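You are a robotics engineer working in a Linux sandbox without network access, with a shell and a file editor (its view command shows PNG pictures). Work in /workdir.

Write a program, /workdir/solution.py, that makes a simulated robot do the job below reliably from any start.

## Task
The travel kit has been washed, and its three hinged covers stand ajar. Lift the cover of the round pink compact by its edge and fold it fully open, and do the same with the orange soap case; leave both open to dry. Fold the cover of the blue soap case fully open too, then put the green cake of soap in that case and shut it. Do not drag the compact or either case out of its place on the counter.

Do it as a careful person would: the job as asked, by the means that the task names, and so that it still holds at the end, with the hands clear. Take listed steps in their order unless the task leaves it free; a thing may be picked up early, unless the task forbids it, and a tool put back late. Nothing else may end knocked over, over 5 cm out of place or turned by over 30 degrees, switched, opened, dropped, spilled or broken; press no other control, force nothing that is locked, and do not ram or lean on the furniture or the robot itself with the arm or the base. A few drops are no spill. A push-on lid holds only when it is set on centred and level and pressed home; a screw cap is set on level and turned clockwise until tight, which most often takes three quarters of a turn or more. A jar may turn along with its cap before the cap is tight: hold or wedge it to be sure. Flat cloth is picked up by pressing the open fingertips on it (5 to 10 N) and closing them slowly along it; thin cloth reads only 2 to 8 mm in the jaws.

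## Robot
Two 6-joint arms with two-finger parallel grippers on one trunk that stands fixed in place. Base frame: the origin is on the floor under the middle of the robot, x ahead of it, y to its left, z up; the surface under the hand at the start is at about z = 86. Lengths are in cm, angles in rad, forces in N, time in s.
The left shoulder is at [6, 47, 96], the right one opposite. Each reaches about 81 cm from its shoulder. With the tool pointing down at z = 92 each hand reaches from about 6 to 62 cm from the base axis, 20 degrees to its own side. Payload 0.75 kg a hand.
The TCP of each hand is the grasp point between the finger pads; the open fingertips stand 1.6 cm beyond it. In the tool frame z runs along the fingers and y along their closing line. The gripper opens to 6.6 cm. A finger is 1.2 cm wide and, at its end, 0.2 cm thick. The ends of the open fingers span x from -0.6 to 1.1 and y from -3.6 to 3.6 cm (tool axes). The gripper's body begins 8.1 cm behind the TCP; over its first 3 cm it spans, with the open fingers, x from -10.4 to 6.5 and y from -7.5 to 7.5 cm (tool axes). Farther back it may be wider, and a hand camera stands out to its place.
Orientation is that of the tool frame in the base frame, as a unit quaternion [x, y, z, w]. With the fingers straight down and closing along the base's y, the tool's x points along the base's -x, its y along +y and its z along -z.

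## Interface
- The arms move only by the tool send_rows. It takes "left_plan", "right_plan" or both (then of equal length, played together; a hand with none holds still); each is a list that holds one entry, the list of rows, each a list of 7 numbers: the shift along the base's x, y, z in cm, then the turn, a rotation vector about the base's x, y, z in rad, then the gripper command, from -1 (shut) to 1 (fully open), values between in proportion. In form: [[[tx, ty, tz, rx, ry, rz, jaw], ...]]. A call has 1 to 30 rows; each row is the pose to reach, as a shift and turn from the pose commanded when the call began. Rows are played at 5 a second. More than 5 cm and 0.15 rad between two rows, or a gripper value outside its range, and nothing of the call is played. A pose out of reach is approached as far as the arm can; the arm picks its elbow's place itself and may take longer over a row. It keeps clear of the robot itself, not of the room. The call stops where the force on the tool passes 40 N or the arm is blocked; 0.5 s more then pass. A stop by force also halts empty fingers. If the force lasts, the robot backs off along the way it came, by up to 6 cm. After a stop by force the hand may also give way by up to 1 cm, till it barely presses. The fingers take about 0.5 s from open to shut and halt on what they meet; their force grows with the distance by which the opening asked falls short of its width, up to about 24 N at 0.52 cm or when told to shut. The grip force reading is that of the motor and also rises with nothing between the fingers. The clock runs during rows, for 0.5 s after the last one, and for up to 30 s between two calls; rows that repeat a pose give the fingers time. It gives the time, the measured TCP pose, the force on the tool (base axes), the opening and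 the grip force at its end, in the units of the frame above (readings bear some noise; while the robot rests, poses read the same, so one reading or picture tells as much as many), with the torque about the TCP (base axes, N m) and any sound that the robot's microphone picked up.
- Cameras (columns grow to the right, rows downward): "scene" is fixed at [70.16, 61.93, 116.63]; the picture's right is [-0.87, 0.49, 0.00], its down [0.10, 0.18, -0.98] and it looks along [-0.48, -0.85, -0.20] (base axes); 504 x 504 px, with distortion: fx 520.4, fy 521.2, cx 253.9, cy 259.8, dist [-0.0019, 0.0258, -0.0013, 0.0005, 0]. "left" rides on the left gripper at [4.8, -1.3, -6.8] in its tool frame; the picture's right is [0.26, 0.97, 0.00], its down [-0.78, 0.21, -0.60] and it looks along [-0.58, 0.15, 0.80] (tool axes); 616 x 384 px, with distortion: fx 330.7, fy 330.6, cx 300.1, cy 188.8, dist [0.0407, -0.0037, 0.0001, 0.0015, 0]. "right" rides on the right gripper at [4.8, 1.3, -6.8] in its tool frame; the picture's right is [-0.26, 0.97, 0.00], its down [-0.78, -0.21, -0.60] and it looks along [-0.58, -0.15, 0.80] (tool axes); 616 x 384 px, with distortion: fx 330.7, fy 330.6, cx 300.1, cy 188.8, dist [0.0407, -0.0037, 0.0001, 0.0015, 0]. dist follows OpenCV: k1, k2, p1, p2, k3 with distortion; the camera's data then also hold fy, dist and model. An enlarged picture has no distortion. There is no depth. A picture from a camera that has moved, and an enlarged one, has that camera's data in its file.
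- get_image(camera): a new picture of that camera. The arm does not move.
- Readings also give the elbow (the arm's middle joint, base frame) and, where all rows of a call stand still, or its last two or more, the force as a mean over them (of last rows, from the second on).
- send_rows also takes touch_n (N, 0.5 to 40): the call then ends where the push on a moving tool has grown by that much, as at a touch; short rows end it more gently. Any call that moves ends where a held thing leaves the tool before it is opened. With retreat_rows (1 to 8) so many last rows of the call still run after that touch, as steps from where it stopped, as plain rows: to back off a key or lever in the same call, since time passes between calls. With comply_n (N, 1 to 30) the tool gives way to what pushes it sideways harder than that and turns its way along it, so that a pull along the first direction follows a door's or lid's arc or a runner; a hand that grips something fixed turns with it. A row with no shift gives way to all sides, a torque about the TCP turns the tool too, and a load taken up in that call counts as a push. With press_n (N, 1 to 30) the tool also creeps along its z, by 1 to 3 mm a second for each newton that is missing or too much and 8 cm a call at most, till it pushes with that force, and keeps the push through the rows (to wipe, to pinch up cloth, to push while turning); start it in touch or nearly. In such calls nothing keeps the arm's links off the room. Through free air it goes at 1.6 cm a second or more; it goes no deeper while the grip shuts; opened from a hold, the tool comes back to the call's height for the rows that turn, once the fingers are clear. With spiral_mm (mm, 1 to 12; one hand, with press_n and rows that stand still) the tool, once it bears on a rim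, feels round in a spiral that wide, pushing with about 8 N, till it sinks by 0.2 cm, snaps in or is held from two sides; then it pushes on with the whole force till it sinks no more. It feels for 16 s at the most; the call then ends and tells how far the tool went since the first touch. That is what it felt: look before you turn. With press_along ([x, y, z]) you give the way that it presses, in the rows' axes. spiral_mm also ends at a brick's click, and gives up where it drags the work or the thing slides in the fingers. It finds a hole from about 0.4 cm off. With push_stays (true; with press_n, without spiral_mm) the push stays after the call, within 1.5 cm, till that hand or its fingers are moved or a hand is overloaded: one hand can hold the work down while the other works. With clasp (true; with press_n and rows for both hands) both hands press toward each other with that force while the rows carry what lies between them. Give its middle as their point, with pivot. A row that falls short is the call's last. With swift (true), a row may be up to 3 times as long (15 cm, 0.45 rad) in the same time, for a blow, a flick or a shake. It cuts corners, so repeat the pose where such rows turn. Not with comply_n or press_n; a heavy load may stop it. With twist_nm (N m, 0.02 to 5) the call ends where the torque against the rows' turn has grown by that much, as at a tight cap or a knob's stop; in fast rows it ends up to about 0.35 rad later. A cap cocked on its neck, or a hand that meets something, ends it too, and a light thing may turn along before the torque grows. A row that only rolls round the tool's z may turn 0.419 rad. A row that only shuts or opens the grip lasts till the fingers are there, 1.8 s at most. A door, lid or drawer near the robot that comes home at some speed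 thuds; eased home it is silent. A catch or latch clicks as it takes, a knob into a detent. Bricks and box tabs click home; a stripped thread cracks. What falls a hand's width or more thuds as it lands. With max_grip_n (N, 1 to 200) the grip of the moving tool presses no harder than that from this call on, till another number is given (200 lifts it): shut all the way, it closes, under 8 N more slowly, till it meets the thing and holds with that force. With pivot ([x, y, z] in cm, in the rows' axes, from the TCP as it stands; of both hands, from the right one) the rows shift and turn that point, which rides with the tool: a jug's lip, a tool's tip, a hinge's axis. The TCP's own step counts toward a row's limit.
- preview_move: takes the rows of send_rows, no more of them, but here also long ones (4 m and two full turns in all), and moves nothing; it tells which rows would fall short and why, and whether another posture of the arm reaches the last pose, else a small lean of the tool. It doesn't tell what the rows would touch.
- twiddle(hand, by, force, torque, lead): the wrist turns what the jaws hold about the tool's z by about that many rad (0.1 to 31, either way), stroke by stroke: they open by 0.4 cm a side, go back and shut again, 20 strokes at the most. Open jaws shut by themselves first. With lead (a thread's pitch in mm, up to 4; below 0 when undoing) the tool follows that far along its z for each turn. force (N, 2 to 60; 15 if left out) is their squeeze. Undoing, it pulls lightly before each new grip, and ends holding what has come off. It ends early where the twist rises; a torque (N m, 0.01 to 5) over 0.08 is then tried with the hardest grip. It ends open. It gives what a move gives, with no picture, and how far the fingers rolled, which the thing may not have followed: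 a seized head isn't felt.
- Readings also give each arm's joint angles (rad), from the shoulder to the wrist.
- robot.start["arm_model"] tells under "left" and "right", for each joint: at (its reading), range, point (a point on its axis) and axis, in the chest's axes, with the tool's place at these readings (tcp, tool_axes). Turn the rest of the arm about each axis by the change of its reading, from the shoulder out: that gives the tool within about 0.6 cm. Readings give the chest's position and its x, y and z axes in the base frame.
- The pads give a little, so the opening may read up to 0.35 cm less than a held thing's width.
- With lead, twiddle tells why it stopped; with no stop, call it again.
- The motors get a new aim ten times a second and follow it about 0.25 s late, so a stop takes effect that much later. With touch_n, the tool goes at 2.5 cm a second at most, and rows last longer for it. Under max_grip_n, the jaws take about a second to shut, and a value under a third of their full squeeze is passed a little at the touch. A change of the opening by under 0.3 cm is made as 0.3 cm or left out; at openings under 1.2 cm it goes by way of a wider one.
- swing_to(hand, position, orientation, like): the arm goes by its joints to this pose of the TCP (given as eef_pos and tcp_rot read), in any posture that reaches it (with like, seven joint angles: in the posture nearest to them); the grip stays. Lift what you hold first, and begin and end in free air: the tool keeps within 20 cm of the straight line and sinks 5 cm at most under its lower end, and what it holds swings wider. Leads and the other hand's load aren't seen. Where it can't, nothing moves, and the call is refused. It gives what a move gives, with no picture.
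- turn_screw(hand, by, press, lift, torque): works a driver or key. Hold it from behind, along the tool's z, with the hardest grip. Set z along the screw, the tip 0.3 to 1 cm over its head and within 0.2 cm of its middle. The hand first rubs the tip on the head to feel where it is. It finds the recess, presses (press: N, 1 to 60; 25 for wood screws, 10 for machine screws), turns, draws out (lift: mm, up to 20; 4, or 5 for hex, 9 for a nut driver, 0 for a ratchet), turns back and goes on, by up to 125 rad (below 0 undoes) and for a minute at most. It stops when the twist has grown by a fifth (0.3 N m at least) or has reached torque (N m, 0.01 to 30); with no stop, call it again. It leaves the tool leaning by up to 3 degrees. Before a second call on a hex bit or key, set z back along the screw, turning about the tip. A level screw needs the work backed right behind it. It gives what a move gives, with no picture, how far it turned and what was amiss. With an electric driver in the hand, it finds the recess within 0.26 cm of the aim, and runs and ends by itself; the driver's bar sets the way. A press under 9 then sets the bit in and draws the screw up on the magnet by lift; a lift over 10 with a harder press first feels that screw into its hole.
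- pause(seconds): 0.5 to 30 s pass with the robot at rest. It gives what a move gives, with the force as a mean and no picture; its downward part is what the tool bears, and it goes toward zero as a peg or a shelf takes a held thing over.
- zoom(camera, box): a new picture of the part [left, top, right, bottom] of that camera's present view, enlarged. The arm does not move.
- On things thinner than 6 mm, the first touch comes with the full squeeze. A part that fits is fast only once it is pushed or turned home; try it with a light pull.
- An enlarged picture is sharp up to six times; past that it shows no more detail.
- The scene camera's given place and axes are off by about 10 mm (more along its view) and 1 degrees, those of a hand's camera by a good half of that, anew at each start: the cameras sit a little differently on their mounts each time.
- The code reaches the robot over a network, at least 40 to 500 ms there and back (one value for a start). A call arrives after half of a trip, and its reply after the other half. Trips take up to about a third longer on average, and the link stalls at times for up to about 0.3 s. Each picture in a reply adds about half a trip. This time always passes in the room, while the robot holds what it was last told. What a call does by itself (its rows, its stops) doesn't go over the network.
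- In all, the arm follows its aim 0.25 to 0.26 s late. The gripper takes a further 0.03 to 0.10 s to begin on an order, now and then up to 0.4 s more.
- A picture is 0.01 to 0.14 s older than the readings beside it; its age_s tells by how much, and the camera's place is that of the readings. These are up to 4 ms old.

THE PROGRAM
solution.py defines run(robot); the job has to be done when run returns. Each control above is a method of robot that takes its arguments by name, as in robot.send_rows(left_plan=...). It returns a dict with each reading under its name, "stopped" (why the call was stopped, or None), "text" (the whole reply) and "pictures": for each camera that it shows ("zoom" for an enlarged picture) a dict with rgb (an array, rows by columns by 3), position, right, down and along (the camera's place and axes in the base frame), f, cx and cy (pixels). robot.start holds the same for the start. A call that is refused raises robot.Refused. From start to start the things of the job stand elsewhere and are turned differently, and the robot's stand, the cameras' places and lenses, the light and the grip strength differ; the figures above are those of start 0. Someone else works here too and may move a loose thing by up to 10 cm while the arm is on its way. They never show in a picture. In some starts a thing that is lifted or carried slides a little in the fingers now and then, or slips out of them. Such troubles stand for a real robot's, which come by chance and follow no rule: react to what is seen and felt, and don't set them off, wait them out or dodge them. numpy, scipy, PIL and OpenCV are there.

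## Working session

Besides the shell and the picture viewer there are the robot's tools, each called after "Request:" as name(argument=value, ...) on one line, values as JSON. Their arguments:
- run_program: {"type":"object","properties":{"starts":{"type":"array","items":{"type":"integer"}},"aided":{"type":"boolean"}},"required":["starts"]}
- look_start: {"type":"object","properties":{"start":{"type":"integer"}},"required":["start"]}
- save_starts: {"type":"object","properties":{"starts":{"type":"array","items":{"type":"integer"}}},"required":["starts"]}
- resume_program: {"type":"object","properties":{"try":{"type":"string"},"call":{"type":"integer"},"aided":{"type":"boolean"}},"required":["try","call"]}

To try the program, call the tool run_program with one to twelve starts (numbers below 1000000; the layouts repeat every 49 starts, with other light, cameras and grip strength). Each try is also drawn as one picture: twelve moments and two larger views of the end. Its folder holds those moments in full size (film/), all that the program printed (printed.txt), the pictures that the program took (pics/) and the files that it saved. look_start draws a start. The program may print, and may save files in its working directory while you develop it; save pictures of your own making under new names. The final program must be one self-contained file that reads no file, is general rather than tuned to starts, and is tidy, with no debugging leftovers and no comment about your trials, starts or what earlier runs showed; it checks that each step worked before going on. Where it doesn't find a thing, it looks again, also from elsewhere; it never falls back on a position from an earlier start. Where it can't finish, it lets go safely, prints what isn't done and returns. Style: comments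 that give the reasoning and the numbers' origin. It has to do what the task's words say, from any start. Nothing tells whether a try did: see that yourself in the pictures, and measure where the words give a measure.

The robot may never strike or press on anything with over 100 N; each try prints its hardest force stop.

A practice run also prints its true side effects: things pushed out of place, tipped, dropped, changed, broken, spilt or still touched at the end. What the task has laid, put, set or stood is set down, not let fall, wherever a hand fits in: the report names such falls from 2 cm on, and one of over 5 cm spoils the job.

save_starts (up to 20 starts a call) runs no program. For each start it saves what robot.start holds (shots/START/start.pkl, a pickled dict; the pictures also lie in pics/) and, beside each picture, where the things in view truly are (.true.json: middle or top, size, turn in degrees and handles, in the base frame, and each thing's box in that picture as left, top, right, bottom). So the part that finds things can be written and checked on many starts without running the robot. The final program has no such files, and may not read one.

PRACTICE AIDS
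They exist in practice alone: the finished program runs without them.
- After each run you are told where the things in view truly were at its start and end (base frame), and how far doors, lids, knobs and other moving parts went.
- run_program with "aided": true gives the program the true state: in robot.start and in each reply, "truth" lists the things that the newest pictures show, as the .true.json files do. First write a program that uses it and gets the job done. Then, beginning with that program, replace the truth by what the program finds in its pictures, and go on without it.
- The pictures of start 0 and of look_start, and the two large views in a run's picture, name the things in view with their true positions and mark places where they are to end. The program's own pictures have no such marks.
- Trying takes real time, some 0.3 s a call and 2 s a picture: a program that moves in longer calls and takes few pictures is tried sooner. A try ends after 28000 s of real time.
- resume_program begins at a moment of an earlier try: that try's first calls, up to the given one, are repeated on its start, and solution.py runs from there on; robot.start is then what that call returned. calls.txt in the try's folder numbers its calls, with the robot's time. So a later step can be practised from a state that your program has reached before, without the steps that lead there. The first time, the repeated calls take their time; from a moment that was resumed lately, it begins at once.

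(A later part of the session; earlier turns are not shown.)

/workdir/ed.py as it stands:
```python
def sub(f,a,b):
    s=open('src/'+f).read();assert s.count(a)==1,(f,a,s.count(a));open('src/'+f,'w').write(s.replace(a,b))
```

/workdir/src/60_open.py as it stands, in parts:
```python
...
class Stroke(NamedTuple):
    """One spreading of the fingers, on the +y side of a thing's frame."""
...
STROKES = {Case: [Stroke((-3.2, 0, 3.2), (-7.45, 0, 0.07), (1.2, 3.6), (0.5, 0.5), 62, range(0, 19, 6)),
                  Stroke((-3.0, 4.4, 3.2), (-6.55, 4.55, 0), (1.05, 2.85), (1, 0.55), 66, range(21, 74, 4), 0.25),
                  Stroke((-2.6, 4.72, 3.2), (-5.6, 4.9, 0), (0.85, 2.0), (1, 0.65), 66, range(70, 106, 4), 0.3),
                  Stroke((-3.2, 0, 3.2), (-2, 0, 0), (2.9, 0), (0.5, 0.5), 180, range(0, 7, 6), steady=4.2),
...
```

```bash
cd /workdir && cat src/62_soap.py src/64_shut.py; cat dev.py devrun.py; cat tplan.py tself4.py
```

```text
# ---------------------------------------------------------------- moving the soap
# The soap is gripped across its width. The hand may pitch freely about the closing line, which
# lets it reach far; what it pitches or rolls between taking and leaving the soap tilts the soap.

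GRIP_HEIGHT = 1.7  # fingertips high on the soap's upright sides, so that it hangs low in the case
RELEASE_GAP = 5.55  # the soap's 5.2 and a little
CARRY_HEIGHT = 4.3  # of the soap's underside: over the rim, but low in case it slips out
FINGERTIPS = np.array([0.2, 0, TIP])


class Hold(NamedTuple):
    """A way to have the fingers across the soap, or across the case: tool axes in that frame."""
    cost: float
    pitch: float
    tool: np.ndarray
    wrist: float  # the last joint's angle


class Carry(NamedTuple):
    cost: float
    arm: Arm
    take: np.ndarray
    target: Thing
    leave: np.ndarray


def tips_at(height, tool):
    return height * UP - tool @ FINGERTIPS, tool


def holds(arm, thing):
    """The ways in which an arm can get at the soap or into the case, and back out."""
    world, found = arm.world, []
    height, opening, rolls = (GRIP_HEIGHT, FULL_GAP, [0]) if thing.shape is Soap else (3, RELEASE_GAP, range(-32, 33, 8))
    for flip, pitch, roll in product((90, -90), range(-48, 49, 8), rolls):
        tool = about_y(roll * DEG) @ about_z(flip * DEG) @ about_y(np.pi - pitch * DEG)
        poses = thing.placed([tips_at(height, tool), backed_off(tips_at(height, tool), APPROACH)])
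        postures = np.array([arm.joints(*pose) for pose in poses])
        cost = posture_cost(postures)
        room = min(arm.room(postures, opening, [world.soap, thing])) if cost < np.inf else 0
        if room > 0:
            # Slanting fingers get less deep into the case, which leaves the soap a longer fall.
            found.append(Hold(cost + 2 * shortfall(room, 2) + (pitch / 90) ** 2 + (roll / 18) ** 2, pitch, tool, postures[0, 5]))
    return found


def carries(arm, takes, target, leaves):
    """Pairs of holds. The soap may come down tilted by 16 degrees end to end. It turns the short
    way round, which must not lead past the wrist's stop."""
    return [Carry(take.cost + leave.cost + ((take.pitch - leave.pitch) / 25) ** 2, arm, take.tool, target, leave.tool)
            for take in takes for leave in leaves if abs(take.pitch - leave.pitch) <= 16 and abs(take.wrist - leave.wrist) < 2.8]


def release_pose(target, soap, tool):
    """The lowest pose in which the held soap (points in the tool frame) can be let go: on the
    counter, or else with neither it nor the opened fingers touching the case."""
    soap = soap @ tool.T
    middle = (soap.min(0) + soap.max(0)) / 2
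    if target.shape is Soap:
        return target.placed([(-np.r_[middle[:2], soap[:, 2].min()], tool)])[0]
    fingers = np.vstack(both_fingers(finger_points(np.arange(0, 5, 0.15), 3), RELEASE_GAP)) @ tool.T
    for height, aside in product(np.arange(1.6, 6, 0.1), (0, 0.15, -0.15, 0.3, -0.3)):
        place = np.array([aside, 0, height]) - middle
        if Case.base_distance(fingers + place - 0.25 * UP).min() > 0 and Case.base_distance(soap + place).min() > 0.1:
            break
    return target.placed([(place, tool)])[0]


def raised(place, tool, soap):
    """This pose lifted till the held soap is at the height for carrying."""
    return place + (COUNTER + CARRY_HEIGHT - (soap @ tool.T + place)[:, 2].min()) * UP, tool


def carry_route(arm, start, goal, soap):
    """Postures that carry the soap between two poses, round the open covers or else over them."""
    swing = turn_vector(goal[1] @ start[1].T)
    along = unit((goal[0] - start[0]) * [1, 1, 0] + 1e-6)
    aside = np.cross(UP, along)
    detours = [[start[0] + side * aside, goal[0] + side * aside + past * along]
               for side in (4, -4, 8, -8, 12, -12) for past in (0, -5)]
    points = np.vstack([soap, hand_points(RELEASE_GAP)])
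    for detour in [[], *detours, [start[0] + 7 * UP, goal[0] + 7 * UP]]:
        places = np.vstack([start[0], between([start[0], *detour, goal[0]], 2.0)])
        poses = [(place, turn(k / (len(places) - 1) * swing) @ start[1]) for k, place in enumerate(places)]
        postures = np.array([arm.joints(*pose) for pose in poses])
        if joint_margin(postures) > -0.05 and np.abs(np.diff(postures, axis=0)).max() < 0.8:
            rooms = np.array([arm.world.clearance(points @ tool.T + place, [arm.world.soap]) for place, tool in poses])
            if np.all(rooms > np.minimum(rooms[[0, -1]].min(0), 1.0) - 0.3):
                return postures
    return None


def first_workable(choices):
    """The first of these carries that has a route, with a lookout for measuring the soap."""
    for carry in choices[:12]:
        arm, grip = carry.arm, tips_at(GRIP_HEIGHT, carry.take)
        soap = (Soap.base - grip[0]) @ grip[1]
        start, goal = arm.world.soap.placed([grip])[0], release_pose(carry.target, soap, carry.leave)
        if carry_route(arm, raised(*start, soap), raised(*goal, soap), soap) is not None:
            lookout = arm.lookout(arm.world.soap, arm.joints(*backed_off(start, APPROACH)))[1]
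            if lookout is not None:
                return carry, lookout
    return None


def cheapest(choices):
    return min((choice.cost for choice in choices), default=np.inf)


def plan_soap(world, arms, into_case, slack):
    """A carry of the soap into the blue case; or, if that is not yet wanted or costs over `slack` more
    than it need, to a spot on the counter from which it is easier: nearer the other arm, lying another
    way or clear of a cover."""
    def best_carry(takes, target, leaves, limit=np.inf):
        pairs = [carry for arm in arms for carry in carries(arm, takes[arm], target, leaves[arm]) if carry.cost < limit]
        return first_workable(sorted(pairs, key=lambda carry: carry.cost))

    takes = {arm: holds(arm, world.soap) for arm in arms}
    with world.blue_open():
        leaves = {arm: holds(arm, world.blue) for arm in arms}
    least = min(map(cheapest, leaves.values()))
    direct = best_carry(takes, world.blue, leaves) if into_case else None
    if direct and direct[0].cost < least + slack:
        return direct
    spots = sorted(product(range(22, 46, 4), range(-16, 17, 4)), key=lambda spot: np.linalg.norm(spot - world.soap.pose[:2]))
    for spot, heading in product(spots, np.arange(0, 180, 30) * DEG):
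        with world.blue_open(), world.soap.supposed_at(np.r_[spot, heading, 0]):
            if min(world.clearance(Soap.base * [0, 0, 1] + [*spot, COUNTER], [world.soap])) < 7:
                continue
            target, there = copy(world.soap), {arm: holds(arm, world.soap) for arm in arms}
            easy = best_carry(there, world.blue, leaves, least + slack / 2)
        plan = easy and best_carry(takes, target, there)
        if plan:
            return plan
    if not direct:
        raise GiveUp("no hand can take the soap to the blue case")
    return direct


# ---------------------------------------------------------------- shutting a cover
# With the soap in it, the base stays put under a push that is square to the cover; a push down on
# a cover that leans back would slide it. So a finger first gets behind the cover and brings it
# over, and then the shut fingers press it home from above.

BROUGHT_OVER = 55 * DEG
# Places on the cover's outer face for the fingertip, from the hinge and 1 cm or more from its edges.
SPOTS = np.array([(-5.6, 0, 1.1), (-5, 3.3, 1.1), (-5, -3.3, 1.1), (-5.9, 3.7, 1.1), (-5.9, -3.7, 1.1)])
STANDOFF = 1.0  # the finger comes and goes this far from the cover


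def push_poses(tool, opening, spot, start, until):
    """A stroke in which a finger, its tip over `spot` on the cover, pushes it without sliding on
    it. Gives how squarely it pushes (a cosine), or None if it would slip off or the hand would touch."""
    def outward(angle):
        return about_y(angle if until else angle / 2) @ UP  # past upright, a push from above will do

    fingers, finger = both_fingers(FINGER, opening), np.sign(tool[:, 1] @ outward(start))
    pushing = (fingers[int(finger < 0)] if opening else np.vstack(fingers)) @ tool.T
    place = Case.hinge + about_y(start) @ spot - tool @ (FINGERTIPS + [0, finger * opening / 2, 0]) + 3 * outward(start)
    angles = np.linspace(start, until, int((start - until) / (12 * DEG)) + 2)
    poses, square = [], 1.0
    for angle in angles:
        for _ in range(3 if poses else 6):
            gaps = from_cover(Case, pushing + place, angle)
            place = place - gaps.min() * outward(angle)
        square = min(square, from_cover(Case, pushing + place + STANDOFF * outward(angle), angle).min() / STANDOFF)
        if abs(gaps.min()) > 0.1 or square < 0.7:
            return None
        poses.append((place, tool, opening, angle))
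        lever = pushing[gaps.argmin()] + place - Case.hinge
        place = place + about_y(angles[1] - angles[0]) @ lever - lever
    first, last = [(place + STANDOFF * outward(angle), tool, opening, angle) for place, _, _, angle in (poses[0], poses[-1])]
    hand = hand_points(opening) @ tool.T
    for place, _, _, angle in [backed_off(end, share * APPROACH) for end in (first, last) for share in (0, 0.25, 0.5, 1)]:
        if min(from_cover(Case, hand + place, angle).min(), Case.base_distance(hand + place).min()) < 0.7:
            return None
    if min(Case.base_distance(hand + place).min() for place, *_ in poses) < 0.5:
        return None
    return square, [backed_off(first), first, *poses, last, backed_off(last)]


def shutting_choices(arms, thing):
    """Pushes on the cover as it stands, the handiest first, with their cost."""
    start = thing.pose[3]
    until, openings, spots = (BROUGHT_OVER, (0, FULL_GAP), SPOTS) if start > BROUGHT_OVER + 25 * DEG else (0, [0], SPOTS[:1])
    middle, tools = Case.hinge + about_y(start) @ SPOTS[0], []
    for heading, pitch, roll in product(range(0, 360, 6), (15, 25, 35, 43, 51, 57, 62, 66, 69, 72, 76, 80), (-20, 0, 20, 160, 180, 200)):
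        along = about_z(heading * DEG) @ about_y(np.pi - pitch * DEG) @ UP
        # The fingers close across the cover to hook it, and level to press it.
        tool = np.roll(axes(along, about_y(start) @ UP if until else np.cross(UP, along)), -1, 1) @ about_z((roll + 90) * DEG)
        for arm in arms:
            q = arm.joints(*thing.placed([(middle - 3 * along, tool)])[0])
            if joint_margin(q) > 0:
                tools.append((posture_cost(q) + 3 * shortfall(min(arm.room([q], 0.0, [thing])), SAFE_ROOM + 1), tool, (heading, pitch, roll)))
    for (_, tool, info), opening, spot in product(sorted(tools, key=lambda entry: entry[0]), openings, spots):
        found = push_poses(tool, opening, spot, start, until)
        if found:  # a push off the middle tends to turn the base
            yield 3 * (1 - found[0]) + 0.1 * abs(spot[1]), found[1], (*info, opening, spot[1], found[0])


# ======== development hooks
import pickle as _pk, time as _time
import builtins as _bi
_F = open('dev.log', 'w')
def print(*a):
    _bi.print(*a, file=_F, flush=True)
    if str(a[0]).startswith('Stopped'): _bi.print(*a)
np.set_printoptions(precision=2, suppress=True, linewidth=200)
_CUR = []; _LOG = []; _ALL = []; _VIEWS = []; _T = {}; _N = [0]; _VERB = [False]; _JOB = []
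def _truth_of(th):
    if th.pose is None or not _T.get('t'): return None
    nb = {Case: 'soap case', Compact: 'powder compact', Soap: 'cake of soap'}[th.shape]
    nl = {Case: 'soap case lid', Compact: 'compact lid', Soap: None}[th.shape]
    bs = [t for t in _T['t'] if t['name'] == nb]
    if not bs: return None
    b = min(bs, key=lambda t: np.hypot(*(np.array(t['centre'][:2]) - th.pose[:2])))
    ls = [t for t in _T['t'] if t['name'] == nl]
    a = min(ls, key=lambda t: np.linalg.norm(np.array(t['pivot']) - b['centre']))['now'] if ls else 0
    return [*b['centre'], b['yaw'], b['tilt'], a]
def _merge(new):
    old = _T.get('t') or []
    key = lambda t: np.array(t.get('pivot', t['centre'])[:2])
    keep = []
    for o in old:
        same = [n for n in new if n['name'] == o['name']]
        if not same or (o['name'].startswith('soap case') and len(same) < 2 and np.linalg.norm(key(same[0]) - key(o)) > 10.5): keep.append(o)
    _T['t'] = list(new) + keep
class _Robot:
    def __init__(s, r): s.r = r; s.start = r.start; s.Refused = r.Refused; _T['t'] = r.start.get('truth')
    def __getattr__(s, n):
        def call(**k):
            r = getattr(s.r, n)(**k); _N[0] += 1
            if r.get('truth'): _merge(r['truth'])
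            _ALL.append((_N[0], n, r.get('time_s'), r.get('truth')))
            if n == 'get_image': _T['pic'] = r['pictures'][k['camera']]
            if r.get('stopped'): print('  #%d STOP' % _N[0], r['stopped'])
            snd = [l for l in r['text'].split('\n') if 'sound' in l.lower() or 'heard' in l.lower()]
            if snd: snd.append(r.get('heard'))
            if snd: print('  #%d' % _N[0], snd)
            return r
        return call
_follow = Arm.follow
def _f(s, path, *a, **k):
    try: _follow(s, path, *a, **k)
    finally:
        _LOG.append((_N[0], s.side, s.aim.copy(), s.command.copy(), s.q.copy(), s.forwards.copy(), k.get('touching', False), s.extra_lag.copy(), s.reply[s.side + '_wrist_force'], s.reply[s.side + '_moment']))
        if _VERB[0] or _CUR:
            e = forward(s.side, s.q)[0] - forward(s.side, s.aim)[0]
            print('#%d e%s' % (_N[0], np.round(e * 10).astype(int)), 'gap %.1f/%.1f' % (s.gap, s.opening), 'F%s' % np.round(s.reply[s.side + '_wrist_force']).astype(int), 'g%.0f' % s.reply[s.side + '_gripper_force'], *[' '.join('%g' % v for v in _truth_of(t) or []) + ' |' for t in _VERB[0] or _CUR])
Arm.follow = _f
_look = Arm.look
def _l(s):
    v = _look(s); v.n = _N[0]; _VIEWS.append(dict(n=_N[0], side=s.side, gap=v.gap, pic={**_T['pic'], 'rgb': None}, truth=_T['t'], state=s.world.state.copy(), poses=[t.pose for t in s.world.things])); v.rgb = _T['pic']['rgb']; v.k = len(_VIEWS) - 1
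    return v
Arm.look = _l
_track = World.track
def _t(s, view, th, *a, **k):
    before = th.pose.copy(); f = _track(s, view, th, *a, **k)
    if view.k >= 8:
        print(' #%d %s %d' % (view.n, 'entry' if k else 'view', view.k), th.name[4:], 'q %.2f seen %.2f' % (f.quality, f.seen) if f else 'LOST', 'est', np.r_[th.pose[:2], th.pose[2:] / DEG - [90, 0]], 'chg', f.change[:3] if f else '', 'true', _truth_of(th))
        im = np.ascontiguousarray(view.rgb[..., ::-1]); o, h = th.frame()
        for u in view.pixels(view.outline([x @ h.T + o for x in th.solids(th.pose[3])])[0]):
            if abs(u).max() < 2000: cv2.circle(im, tuple(np.round(u).astype(int)), 1, (0, 255, 255), -1)
        cv2.imwrite('ov%02d_%s.jpg' % (view.k, th.name.split()[1]), im)
    return f
World.track = _t
def _save():
    _pk.dump((_LOG, _VIEWS), open('log.pkl', 'wb')); _pk.dump(_ALL, open('all.pkl', 'wb'))
def _overlay(view, solids, tag):
    im = np.ascontiguousarray(view.rgb[..., ::-1])
    for u in view.pixels(view.outline(solids)[0]):
        if abs(u).max() < 2000: cv2.circle(im, tuple(np.round(u).astype(int)), 1, (0, 255, 255), -1)
    cv2.imwrite('ov%02d_%s.jpg' % (view.k, tag), im)
_SNAP = {}
def _snap():
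    J = _JOB[0]; W = J.world
    _SNAP[_N[0]] = _pk.dumps((W.state, W.spread, [t.pose for t in W.things], [{k: v for k, v in a.__dict__.items() if k not in ('robot', 'world', 'reply')} for a in J.arms], None if J.working is None else J.working.side, _T['t']))
    _pk.dump(_SNAP, open('snap.pkl', 'wb'))
_measure = Job.measure
def _m(s, *a, **k):
    r = _measure(s, *a, **k); _snap(); return r
Job.measure = _m
def _restore(robot):
    import base64
    r = _Robot(robot); st, sp, poses, arms, w, _T['t'] = _pk.loads(base64.b64decode(_STATE)); _N[0] = _CALL
    class R: start = {s + '_joint angles': [0] * 7 for s in SIDES} | {s + '_finger_gap': 0 for s in SIDES}
    J = Job(R); J.robot = r; _JOB.append(J); J.world.state, J.world.spread = st, sp; _VIEWS.extend([None] * 50)
    for t, p in zip(J.world.things, poses): t.pose = p
    for a, d in zip(J.arms, arms):
        a.__dict__.update(d); a.robot = r
        if a.side == w: J.working = a
    return J
def _inhand(J, arm, view, fit, origin, heading, tool):
    print(' #%d in hand %d q %.2f seen %.2f' % (view.n, view.k, fit.quality, fit.seen), fit.change[:3] @ tool, fit.change[3:6] @ tool / DEG); _overlay(view, fit.solids, 'hand')
_mc = Job.move_cover
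def _mc2(s, th, g):
    _CUR[:] = [th]; _mc(s, th, g); _CUR[:] = []
Job.move_cover = _mc2
_ps = Job.move_soap
def _ps2(s, *a, **k): _CUR[:] = [s.world.soap, s.world.blue]; return _ps(s, *a, **k)
Job.move_soap = _ps2
_lo = Job.leave_open
def _lo2(s): _CUR[:] = []; _lo(s)
Job.leave_open = _lo2
_run = run; _init = Job.__init__
def _i(s, r): _init(s, r); _JOB.append(s)
Job.__init__ = _i
def run(robot):
    try: _run(_Robot(robot))
    finally: _save()
import pickle,sys,time,glob
exec(''.join(open(f).read() for f in sorted(glob.glob('src/*.py'))))
np.set_printoptions(precision=2,suppress=True,linewidth=200)
L=pickle.load(open('layouts.pkl','rb'))
class R: start=pickle.load(open('shots/0/start.pkl','rb'))
for s in [int(a) for a in sys.argv[1:]]:
    J=Job(R);W=J.world;o=L[s];line='%2d'%s
    for k,a in(('compact',50),('orange',29.8),('blue',29.8),('soap',0)): W.reset(getattr(W,k),[*o[k][:2],(o[k][2]+90)*DEG,a*DEG])
    for th in W.things[:3]:
        goal=th.shape.full_open if th is W.blue else W.free_angle(th);line+=' G%.0f'%(goal/DEG)*int(goal<th.shape.full_open)
        while not J.stands_at(th,goal):
            try: arm,lk,st,info=best_plan(J.arms,th,opening_choices(th,goal))
            except GiveUp as e:
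                line+=' | %s FAIL at %.0f'%(th.name[4],th.pose[3]/DEG)
                th.pose[3]=66*DEG if th.pose[3]<0.6 else th.shape.full_open;continue
            line+=' | %s%d%s b%d'%(arm.side[0],info[0],'+-'[info[1]*info[2]<0],info[3])+(' r%.1f'%info[6])*int(info[6]<1.5)+(' e%.2f'%info[4])*int(info[4]<0.7)+(' j%.1f'%info[5])*int(info[5]>0.5)+(' x%.1f'%info[7])*int(info[7]>0.5);th.pose[3]=min(st[-1][3]+DEG,th.shape.full_open)
    print(line,flush=True)
from tself2 import *
for (hx,hy),b0,r,db in product(((-2.8,4.6),(-2.6,4.72)),(0.95,),(5.8,6.0,6.2),(1.2,1.45)):
    s=Stroke((hx,hy,3.2),(-r,4.85,0),(b0,b0+db),(1,0.6),66,None)
    print(hx,b0,r,db,' | '.join('b%d tip %.2f slit %.2f rail %.1f'%(b,*np.array(stats(s,-1,b))[[0,2,3]]) for b in (53,61,69,77)))
print('S1',' | '.join('b%d tip %.2f slit %.2f rail %.1f'%(b,*np.array(stats(STROKES[Case][1],-1,b))[[0,2,3]]) for b in (53,61,69,77)))
for i,s in enumerate(STROKES[Case]):
  if i>4:
    out=[]
    for b in s.bearings:
        m=[min(Case.base_distance(both_fingers(TIPP,op)[up>0]@t.T+p).min() for p,t,op,a in spread_poses(Case,s,1,up,b*DEG)) for up in (1,-1)]
        out.append('b%d:%.2f/%.2f'%(b,*m))
    print('S%d'%i,*out)
```

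```bash
cd /workdir && cat tself2.py | head -30 && python3 - <<'E'
from ed import sub
sub('60_open.py',"""(1, 0.55), 66, range(21, 74, 4), 0.25),
""","""(1, 0.55), 66, range(21, 54, 4), 0.25),
                  Stroke((-2.8, 4.6, 3.2), (-6.0, 4.85, 0), (0.95, 2.4), (1, 0.6), 66, range(53, 74, 4), 0.3),
""")
E
(timeout 550 python3 tplan.py $(seq 0 2 48) > /tmp/p0.txt &) ; timeout 550 python3 tplan.py $(seq 1 2 47) > /tmp/p1.txt; sleep 20; cat /tmp/p0.txt /tmp/p1.txt | sort -n
```

```text
import glob
exec(''.join(open(f).read() for f in sorted(glob.glob('src/*.py'))))
TIPP=finger_points(np.arange(0,0.31,0.1),11);FIN=finger_points(np.arange(0,6,0.1),9)
def stats(s,up,b):
    P=spread_poses(Case,s,1,up,b*DEG)
    def tipm(dx):
        return min(Case.base_distance(both_fingers(TIPP,op)[up>0]@t.T+p+[dx,0,0]).min() for p,t,op,a in P[:3])
    p,t,op,a=P[0];F=np.vstack(both_fingers(FIN,0))@t.T+p
    body=HAND_BODY@t.T+p;tip=both_fingers(TIPP,0)[up>0]@t.T+p
    return tipm(0),tipm(-0.2),from_cover(Case,F,29.8*DEG).min(),body[:,2].min(),tip[:,2].min()-3.2,Case.base_distance(both_fingers(FIN,0)[up>0]@t.T+p).min()
if __name__=='__main__':
  S=STROKES[Case]
  for nm,s,bs in [('S1',S[1],(45,61,73,81)),('S2',S[2],(74,86,98))]+[('h%g b%g r%g b%g'%(hx,b0,r,b1),Stroke((hx,hy,3.2),(-r,4.9,0),(b0,b1),(1,0.65),62,None),(74,86,98)) for (hx,hy),b0,r,db in product(((-2.6,4.72),(-2.3,4.8),(-2.0,4.8)),(0.7,0.9),(5.6,5.9,6.2),(1.75,)) for b1 in [b0+db]]:
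    print(nm,' | '.join('b%d%s tip %.2f/%.2f slit %.2f rail %.1f dip %.2f'%(b,'+-'[up<0],*stats(s,up,b)[:5]) for b in bs for up in ((1,-1) if nm[0]=='S' and b in(73,86) else (1,))))
 0 | r0+ b50 | l0- b6 | l4+ b0 | r0- b6 | r5+ b42
 1 | r0+ b62 | l0- b6 | l4+ b0 | l1- b41 | r6+ b68
 2 | l0- b38 | l0- b12 | l4- b6 | l2+ b57 | l6+ b54
 3 | r0+ b56 | l0- b6 | l4+ b0 | r1+ b41 r1.2 | r6+ b54
 4 | r0+ b44 | l0- b6 | l4+ b6 | r0+ b12 | r4+ b0
 5 | r0+ b56 | l0- b6 | l4- b6 | l0+ b6 | l4+ b6
 6 | r0+ b62 x1.0 | l0- b6 | l4+ b6 | r1+ b29 | r5+ b49
 7 | r0+ b62 | l0- b6 | l4- b6 | l1+ b49 | l5+ b56
 8 | r0+ b56 | l0- b6 | l4- b6 | r1+ b53 | r10+ b61 e0.66
 9 | r0- b44 | l1- b29 | l4+ b0 | r1- b41 | r6+ b40
10 | r0+ b50 | l0- b6 | l4+ b6 | r0+ b12 | r6+ b40
11 | r0+ b50 G105 | l0- b6 | l4+ b0 | r2- b69 | r5+ b56
12 | r0+ b62 | l0- b12 | l4+ b0 | r0- b12 | l6+ b47
13 | r0+ b56 | l0- b6 | l4+ b0 | l1- b41 | r6+ b61
14 | r0+ b50 | l1- b29 | l4+ b0 | l2+ b61 | l6+ b54
15 | r0+ b62 | l0- b12 | l4- b6 | l2+ b65 | l6+ b54
16 | r0+ b50 | l0+ b0 | l4+ b0 | r1+ b53 | r6- b47
17 | r0+ b62 | l0- b6 | l4- b6 | l1+ b53 r1.0 | r6+ b82
18 | r0+ b62 x1.0 | l0- b12 | l4- b6 | l1+ b37 x1.0 | l6+ b47
19 | r0+ b56 | l0- b6 | l4- b6 | l1- b41 | l5- b35
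20 | r0+ b56 | l0- b6 | l4+ b0 | l1+ b53 r0.0 e0.60 | l10+ b61
21 | r0+ b56 | l0- b6 | l4- b6 | l1+ b33 | l5+ b28 r1.0 e0.68
22 | r0+ b62 | l0- b12 | l4- b6 | l3- b90 | l7+ b82
23 | r0+ b56 | l0- b6 | l4+ b0 | r0- b6 | l5+ b28
24 | r0+ b56 | l0- b6 | l4+ b0 | l1- b45 | r6+ b68
25 | r0+ b56 | l0- b6 | l4- b6 | l1+ b41 | l6- b54
26 | r0+ b62 | l0- b12 | l4- b6 | l1+ b21 x1.0 | l7- b110 r1.1
27 | r0+ b62 | l0- b12 | l4- b6 | r0- b6 | l5+ b35
28 | r0+ b62 | l0- b12 | l4- b6 | l3+ b90 r1.4 e0.63 | r9+ b103 r0.6 e0.49 x1.0
29 | r0+ b56 G105 | l0- b6 | l4- b6 | r0+ b0 | r5- b28 r1.1 e0.33
30 | r0+ b44 | l1- b29 | l5+ b14 | l1- b49 | r7+ b75
31 | r0+ b62 | l0- b12 | l4- b6 | l1+ b45 | l5+ b49
32 | r0+ b62 | l0- b6 | l4- b6 | l3- b82 r1.0 | l6- b68
33 | r0+ b56 | l0- b6 | l4+ b0 | r2+ b61 r0.2 e0.41 x1.0 | r9+ b54 r0.0 x1.0
34 | r0+ b62 | l0- b12 | l4- b6 | l2+ b61 | l6- b61
35 | r0+ b44 | l1- b33 | l5+ b21 | l1- b41 | l5+ b56
36 | r0+ b50 | l0- b6 | l4+ b0 | r3+ b94 r1.1 | r7+ b68
37 | r0+ b50 | l1- b29 | l4+ b0 | r1- b37 | r5+ b42
38 | r0+ b62 | l0- b12 | l4- b6 | l3- b102 e0.38 | r7+ b68
39 | r0+ b50 | l0+ b0 | l4+ b0 | l3+ b78 | l7+ b75
40 | r0+ b62 | l0- b12 | l4- b6 | r3+ b74 r0.1 j0.7 | r7- b68
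41 | r0+ b50 | l0- b6 | l4+ b0 | r0+ b12 | r6+ b47
42 | r0+ b50 | l0- b6 | l4+ b0 | l0+ b18 | l5+ b28 r0.6 e0.45
43 | r0+ b62 | l0- b6 | l4- b6 | r3+ b78 r0.8 e0.48 | l7+ b124
44 | r0+ b50 | l0+ b0 | l4+ b0 | l1- b37 | l5- b28
45 | r0+ b56 | l0- b6 | l4+ b0 | r0+ b12 | r5+ b49 r1.3
46 | r0+ b62 | l0- b6 | l4- b6 | l2+ b65 | l6+ b47
47 | r0+ b62 | l0- b6 | l4- b6 | l0- b0 r0.9 e0.69 | l8- b110 r1.2
48 | r0+ b62 | l0- b12 | l4- b6 | r3+ b102 r-0.3 e0.55 j0.6 x1.0 | l8+ b124 e0.45 j0.8
```

```bash
cd /workdir && grep -h "soap in case" runs/*/dev.log | sort | uniq -c | sort -k6 -n | tail -70 | awk '{printf "%s/%s  ", $5,$6}'; echo; grep -H "^carry" runs/*/dev.log | cut -c1-220; cat sm.py
```

```text
0.34/0.000  0.40/0.000  0.41/0.000  0.44/0.000  0.50/0.000  0.48/0.000  0.45/0.000  0.00/0.000  0.46/0.000  0.47/0.000  
runs/023_start8/dev.log:carry stopped in row 4 (left hand): the held thing left the tool; the commanded pose is now the measured one
runs/023_start8/dev.log:carry stopped in row 12 (left hand): the held thing left the tool; the commanded pose is now the measured one
runs/023_start9/dev.log:carry stopped in row 4 (right hand): the held thing left the tool; the commanded pose is now the measured one
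runs/028_start7/dev.log:carry stopped in row 14 (left hand): the held thing left the tool; the commanded pose is now the measured one
runs/031_start62/dev.log:carry stopped in row 1 (right hand): the held thing left the tool; the commanded pose is now the measured one
runs/031_start78/dev.log:carry stopped in row 4 (right hand): the held thing left the tool; the commanded pose is now the measured one
runs/032_start126/dev.log:carry stopped in row 1 (right hand): the held thing left the tool; the commanded pose is now the measured one
runs/032_start140/dev.log:carry stopped in row 4 (right hand): the held thing left the tool; the commanded pose is now the measured one
"""sm.py RUNPREFIX [starts] [-b]: one line per stroke (-b: only blue/soap/odd ones)"""
import sys,re,glob,numpy as np
a=[x for x in sys.argv[1:] if x[0]!='-']
for d in sorted(glob.glob('runs/%s_start*'%a[0]),key=lambda d:int(d.split('start')[1])):
    if a[1:] and d.split('start')[1] not in a[1:]: continue
    B=('\n'+open(d+'/dev.log').read()).split('\nplan ')[1:];out=[]
    for b in B:
        L=b.split('\n');mv=[l for l in L if l.startswith('#')]
        T=[[[float(x) for x in p.split()] for p in re.sub(r'.* g\d+ ?','',l).split('|')[:-1]] for l in mv];T=[t for t in T if t and all(t)]
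        h=re.sub(r'[\[\]]|\.(?=[\s\]])','',L[0]).replace('case ','').replace('pink ','').split();soap=h[0]=='soap'
        s='#%s %s %s %s'%(mv[0].split()[0][1:] if mv else '',h[0][:4],h[1][0],' '.join(h[3:] if soap else h[2:6] if len(h)<12 else h[2:7]))
        odd=False
        if T:
            t0,t1=np.array(T[0][-1]),np.array(T[-1][-1]);dd=np.hypot(*(t1-t0)[:2]);dy=(t1[3]-t0[3]+180)%360-180
            s+=' a%.0f>%.0f d%.1f y%.0f'%(t0[5],t1[5],dd,dy);tl=max(t[-1][4] for t in T)
            if tl>3: s+=' TILT%d'%tl
            odd=dd>0.8 or abs(dy)>6 or tl>3 or (abs(t1[5]-t0[5])<10 and not soap)
            if soap: s+=' soap@%s'%(np.array(T[-1][0])[:5]-np.r_[t1[:2],0,t1[3],0]).round(1).tolist()
            elif len(h)<12:
                ez=[int(re.search(r'e\[(.*?)\]',l)[1].split()[2]) for l in mv if ' g' in l and 'gap 6.6' not in l]
                if len(ez)>5: s+=' ez%d'%np.median(ez[3:-2])
        lost=len(re.findall(r'view \d+ .* LOST',b));el=len(re.findall(r'entry \d+ .* LOST',b))
        s+=' LOST%d'%lost*(lost>0)+' el%d'%el*(el>0)+' STOP%d'%b.count('STOP')*('STOP' in b)+' thud'*('thud' in b)
        for l in L:
            if l.startswith(('carry','soap in','Stopped','blocked')): s+=' <%s>'%l[:70]
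        if odd or lost or 'STOP' in s or '<b' in s or '<c' in s or '<S' in s or '-b' not in sys.argv: out.append(s)
    print(d[5:],len(B),'plans');print('\n'.join('   '+s for s in out)) if out else 0
```

```bash
cd /workdir && for r in 023_start8 023_start9 028_start7 031_start62 031_start78 032_start126 032_start140; do echo == $r; grep -B3 -A2 "held thing left" runs/$r/dev.log | grep -v "^carry\|STOP" | cut -c1-150; done
```

```text
== 023_start8
 #168 entry 25 soap q 0.71 seen 0.85 est [34.92  1.92 -3.02  0.  ] chg [-0.03 -0.07  0.05] true [35.3, 1.8, 87.3, 179.0, 0, 0]
#169 e[-1 -1 -1] gap 6.6/6.6 F[-6 15  2] g0 35.3 1.8 87.3 179 0 0 | 53.4 8.8 87.6 8 0 130 |
#170 e[-1 -1  0] gap 6.6/6.6 F[-7 14  1] g0 35.3 1.8 87.3 179 0 0 | 53.4 8.8 87.6 8 0 130 |
#172 e[0 0 0] gap 3.1/0.0 F[ 1 -5  2] g0 33.6 1.6 87.3 -179 0 0 | 53.4 8.8 87.6 8 0 130 |
#174 e[0 0 4] gap 6.5/6.6 F[ 1 -1 -9] g0 33.6 1.6 87.3 -179 0 0 | 53.4 8.8 87.6 8 0 130 |
#176 e[ 2  1 -1] gap 6.5/6.6 F[-11  17  -3] g0 33.6 1.6 87.3 -179 0 0 | 53.4 8.8 87.6 8 0 130 |
--
#191 e[ 1 -1  1] gap 6.5/6.6 F[ 0 -3  5] g0 33.6 1.6 87.3 -179 0 0 | 53.4 8.8 87.6 8 0 130 |
#192 e[ 1 -1  2] gap 6.5/6.6 F[ 0 -2  6] g0 33.6 1.6 87.3 -179 0 0 | 53.4 8.8 87.6 8 0 130 |
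#194 e[ 0  1 -2] gap 5.1/0.0 F[  1  -2 -10] g13 33.5 1.8 91.4 -179 0 0 | 53.4 8.8 87.6 8 0 130 |
#195 e[0 0 0] gap 2.3/0.0 F[ 3 -6  2] g0 39.2 5 87.3 -176 0 0 | 53.4 8.8 87.6 8 0 130 |
#197 e[1 1 5] gap 6.6/6.6 F[ 1 -2 -8] g0 39.2 5 87.3 -176 0 0 | 53.4 8.8 87.6 8 0 130 |
#199 e[-1  0  1] gap 6.6/6.6 F[-11  16  -3] g0 39.2 5 87.3 -176 0 0 | 53.4 8.8 87.6 8 0 130 |
== 023_start9
 #163 entry 25 soap q 0.91 seen 0.87 est [ 24.23  -2.82 -49.01   0.  ] chg [-0.03  0.06  0.01] true [24.3, -3.0, 87.3, -49.0, 0, 0]
#164 e[ 0 -1 -1] gap 6.6/6.6 F[4 4 5] g0 24.3 -3 87.3 -49 0 0 | 35.8 5.6 87.6 -111 0 130 |
#165 e[-1 -1 -1] gap 6.6/6.6 F[ 2 -1  4] g0 24.3 -3 87.3 -49 0 0 | 35.8 5.6 87.6 -111 0 130 |
#167 e[0 0 0] gap 2.0/0.0 F[5 5 1] g0 24.3 -3.9 87.3 -53 0 0 | 35.8 5.6 87.6 -111 0 130 |
#169 e[-1 -2  0] gap 6.6/6.6 F[-3 -1 -8] g0 24.3 -3.9 87.3 -53 0 0 | 35.8 5.6 87.6 -111 0 130 |
#171 e[0 1 0] gap 6.6/6.6 F[-10 -14  -4] g0 24.3 -3.9 87.3 -53 0 0 | 35.8 5.6 87.6 -111 0 130 |
== 028_start7
#147 e[-1  0 -1] gap 6.5/6.6 F[-12  17   2] g0 37.7 -11.8 87.3 -90 0 0 | 58.4 1.7 87.6 -56 0 130 |
#148 e[ 1  0 -1] gap 6.5/6.6 F[-12  18   4] g0 37.7 -11.8 87.3 -90 0 0 | 58.4 1.7 87.6 -56 0 130 |
#150 e[-2  0 -2] gap 5.1/0.0 F[  0   0 -10] g13 37.6 -11.7 91.4 -90 1 0 | 58.4 1.7 87.6 -56 0 130 |
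#151 e[0 0 0] gap 1.6/0.0 F[-4  4 -2] g0 45 -4 87.3 -78 0 0 | 58.4 1.7 87.6 -56 0 130 |
#153 e[0 1 5] gap 6.6/6.6 F[ 15 -16  -2] g0 45 -4 87.3 -78 0 0 | 58.4 1.7 87.6 -56 0 130 |
#155 e[-1  2 -4] gap 6.6/6.6 F[ 12 -10  -2] g0 45 -4 87.3 -78 0 0 | 58.4 1.7 87.6 -56 0 130 |
== 031_start62
#131 e[ 0 -1  0] gap 6.6/6.6 F[4 2 6] g0 29.3 -0.8 87.3 -38 0 0 | 53.1 1.6 87.6 -131 0 130 |
#132 e[ 1 -1  1] gap 6.6/6.6 F[3 2 6] g0 29.3 -0.8 87.3 -38 0 0 | 53.1 1.6 87.6 -131 0 130 |
#134 e[ 1 -1 -3] gap 5.1/0.0 F[ 1  1 -9] g15 29.3 -1 91.4 -38 0 0 | 53.1 1.6 87.6 -131 0 130 |
#135 e[0 0 0] gap 2.6/0.0 F[3 2 1] g0 31 -2.5 87.3 -15 0 0 | 53.1 1.6 87.6 -131 0 130 |
#137 e[0 0 5] gap 6.6/6.6 F[ 0  0 -8] g0 31 -2.5 87.3 -15 0 0 | 53.1 1.6 87.6 -131 0 130 |
#140 e[-1 -1  2] gap 6.6/6.6 F[ 1  1 -6] g0 31 -2.5 87.3 -15 0 0 | 53.1 1.6 87.6 -131 0 130 |
== 031_start78
 #245 entry 57 soap q 0.95 seen 0.80 est [ 38.03  -8.17 -90.     0.  ] chg [0.02 0.03 0.  ] true [37.7, -8.1, 87.3, -91.0, 0, 0]
#246 e[ 1 -1  0] gap 6.6/6.6 F[1 1 6] g0 37.7 -8.1 87.3 -91 0 0 | 49.8 5 87.6 -25 0 130 |
#247 e[0 0 0] gap 6.6/6.6 F[2 2 5] g0 37.7 -8.1 87.3 -91 0 0 | 49.8 5 87.6 -25 0 130 |
#249 e[0 0 0] gap 3.1/0.0 F[6 6 3] g0 38.9 -9 87.3 -86 0 0 | 49.8 5 87.6 -25 0 130 |
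#251 e[-2 -3  1] gap 6.5/6.6 F[ 1  2 -9] g0 38.9 -9 87.3 -86 0 0 | 49.8 5 87.6 -25 0 130 |
#254 e[ 0  0 -1] gap 6.5/6.6 F[ 4  6 -2] g0 38.9 -9 87.3 -86 0 0 | 49.8 5 87.6 -25 0 130 |
== 032_start126
#132 e[ 1 -1  0] gap 6.5/6.6 F[ -8 -11   2] g0 40.7 1 87.3 -115 0 0 | 53.8 2.4 87.6 92 0 130 |
#133 e[1 1 0] gap 6.5/6.6 F[ -8 -12   2] g0 40.7 1 87.3 -115 0 0 | 53.8 2.4 87.6 92 0 130 |
#135 e[-2  1  2] gap 4.5/0.0 F[ 2  0 -9] g0 39.8 -0.8 88.3 -109 22 0 | 53.8 2.4 87.6 92 0 130 |
#136 e[0 0 0] gap 1.7/0.0 F[-2  0  0] g0 40.8 -1.9 87.3 -95 0 0 | 53.8 2.4 87.6 92 0 130 |
#138 e[-1  0  5] gap 6.6/6.6 F[10 13 -3] g0 40.8 -1.9 87.3 -95 0 0 | 53.8 2.4 87.6 92 0 130 |
#140 e[-2  1  1] gap 6.6/6.6 F[ 2  3 -5] g0 40.8 -1.9 87.3 -95 0 0 | 53.8 2.4 87.6 92 0 130 |
== 032_start140
 #147 entry 28 soap q 0.93 seen 0.71 est [37.48 -4.6  40.77  0.  ] chg [ 0.03 -0.03  0.02] true [37.2, -4.8, 87.3, -139.0, 0, 0]
#148 e[-1  0  0] gap 6.6/6.6 F[-10 -13   1] g0 37.2 -4.8 87.3 -139 0 0 | 51.5 -1.9 87.6 179 0 130 |
#149 e[0 1 0] gap 6.6/6.6 F[ -8 -14   2] g0 37.2 -4.8 87.3 -139 0 0 | 51.5 -1.9 87.6 179 0 130 |
#151 e[0 0 0] gap 3.1/0.0 F[-1 -1 -1] g0 36.6 -5.9 87.3 -130 0 0 | 51.5 -1.9 87.6 179 0 130 |
#153 e[0 0 2] gap 6.6/6.6 F[10 14 -1] g0 36.6 -5.9 87.3 -130 0 0 | 51.5 -1.9 87.6 179 0 130 |
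#155 e[0 0 1] gap 6.6/6.6 F[-15 -19  -6] g0 36.6 -5.9 87.3 -130 0 0 | 51.5 -1.9 87.6 179 0 130 |
```

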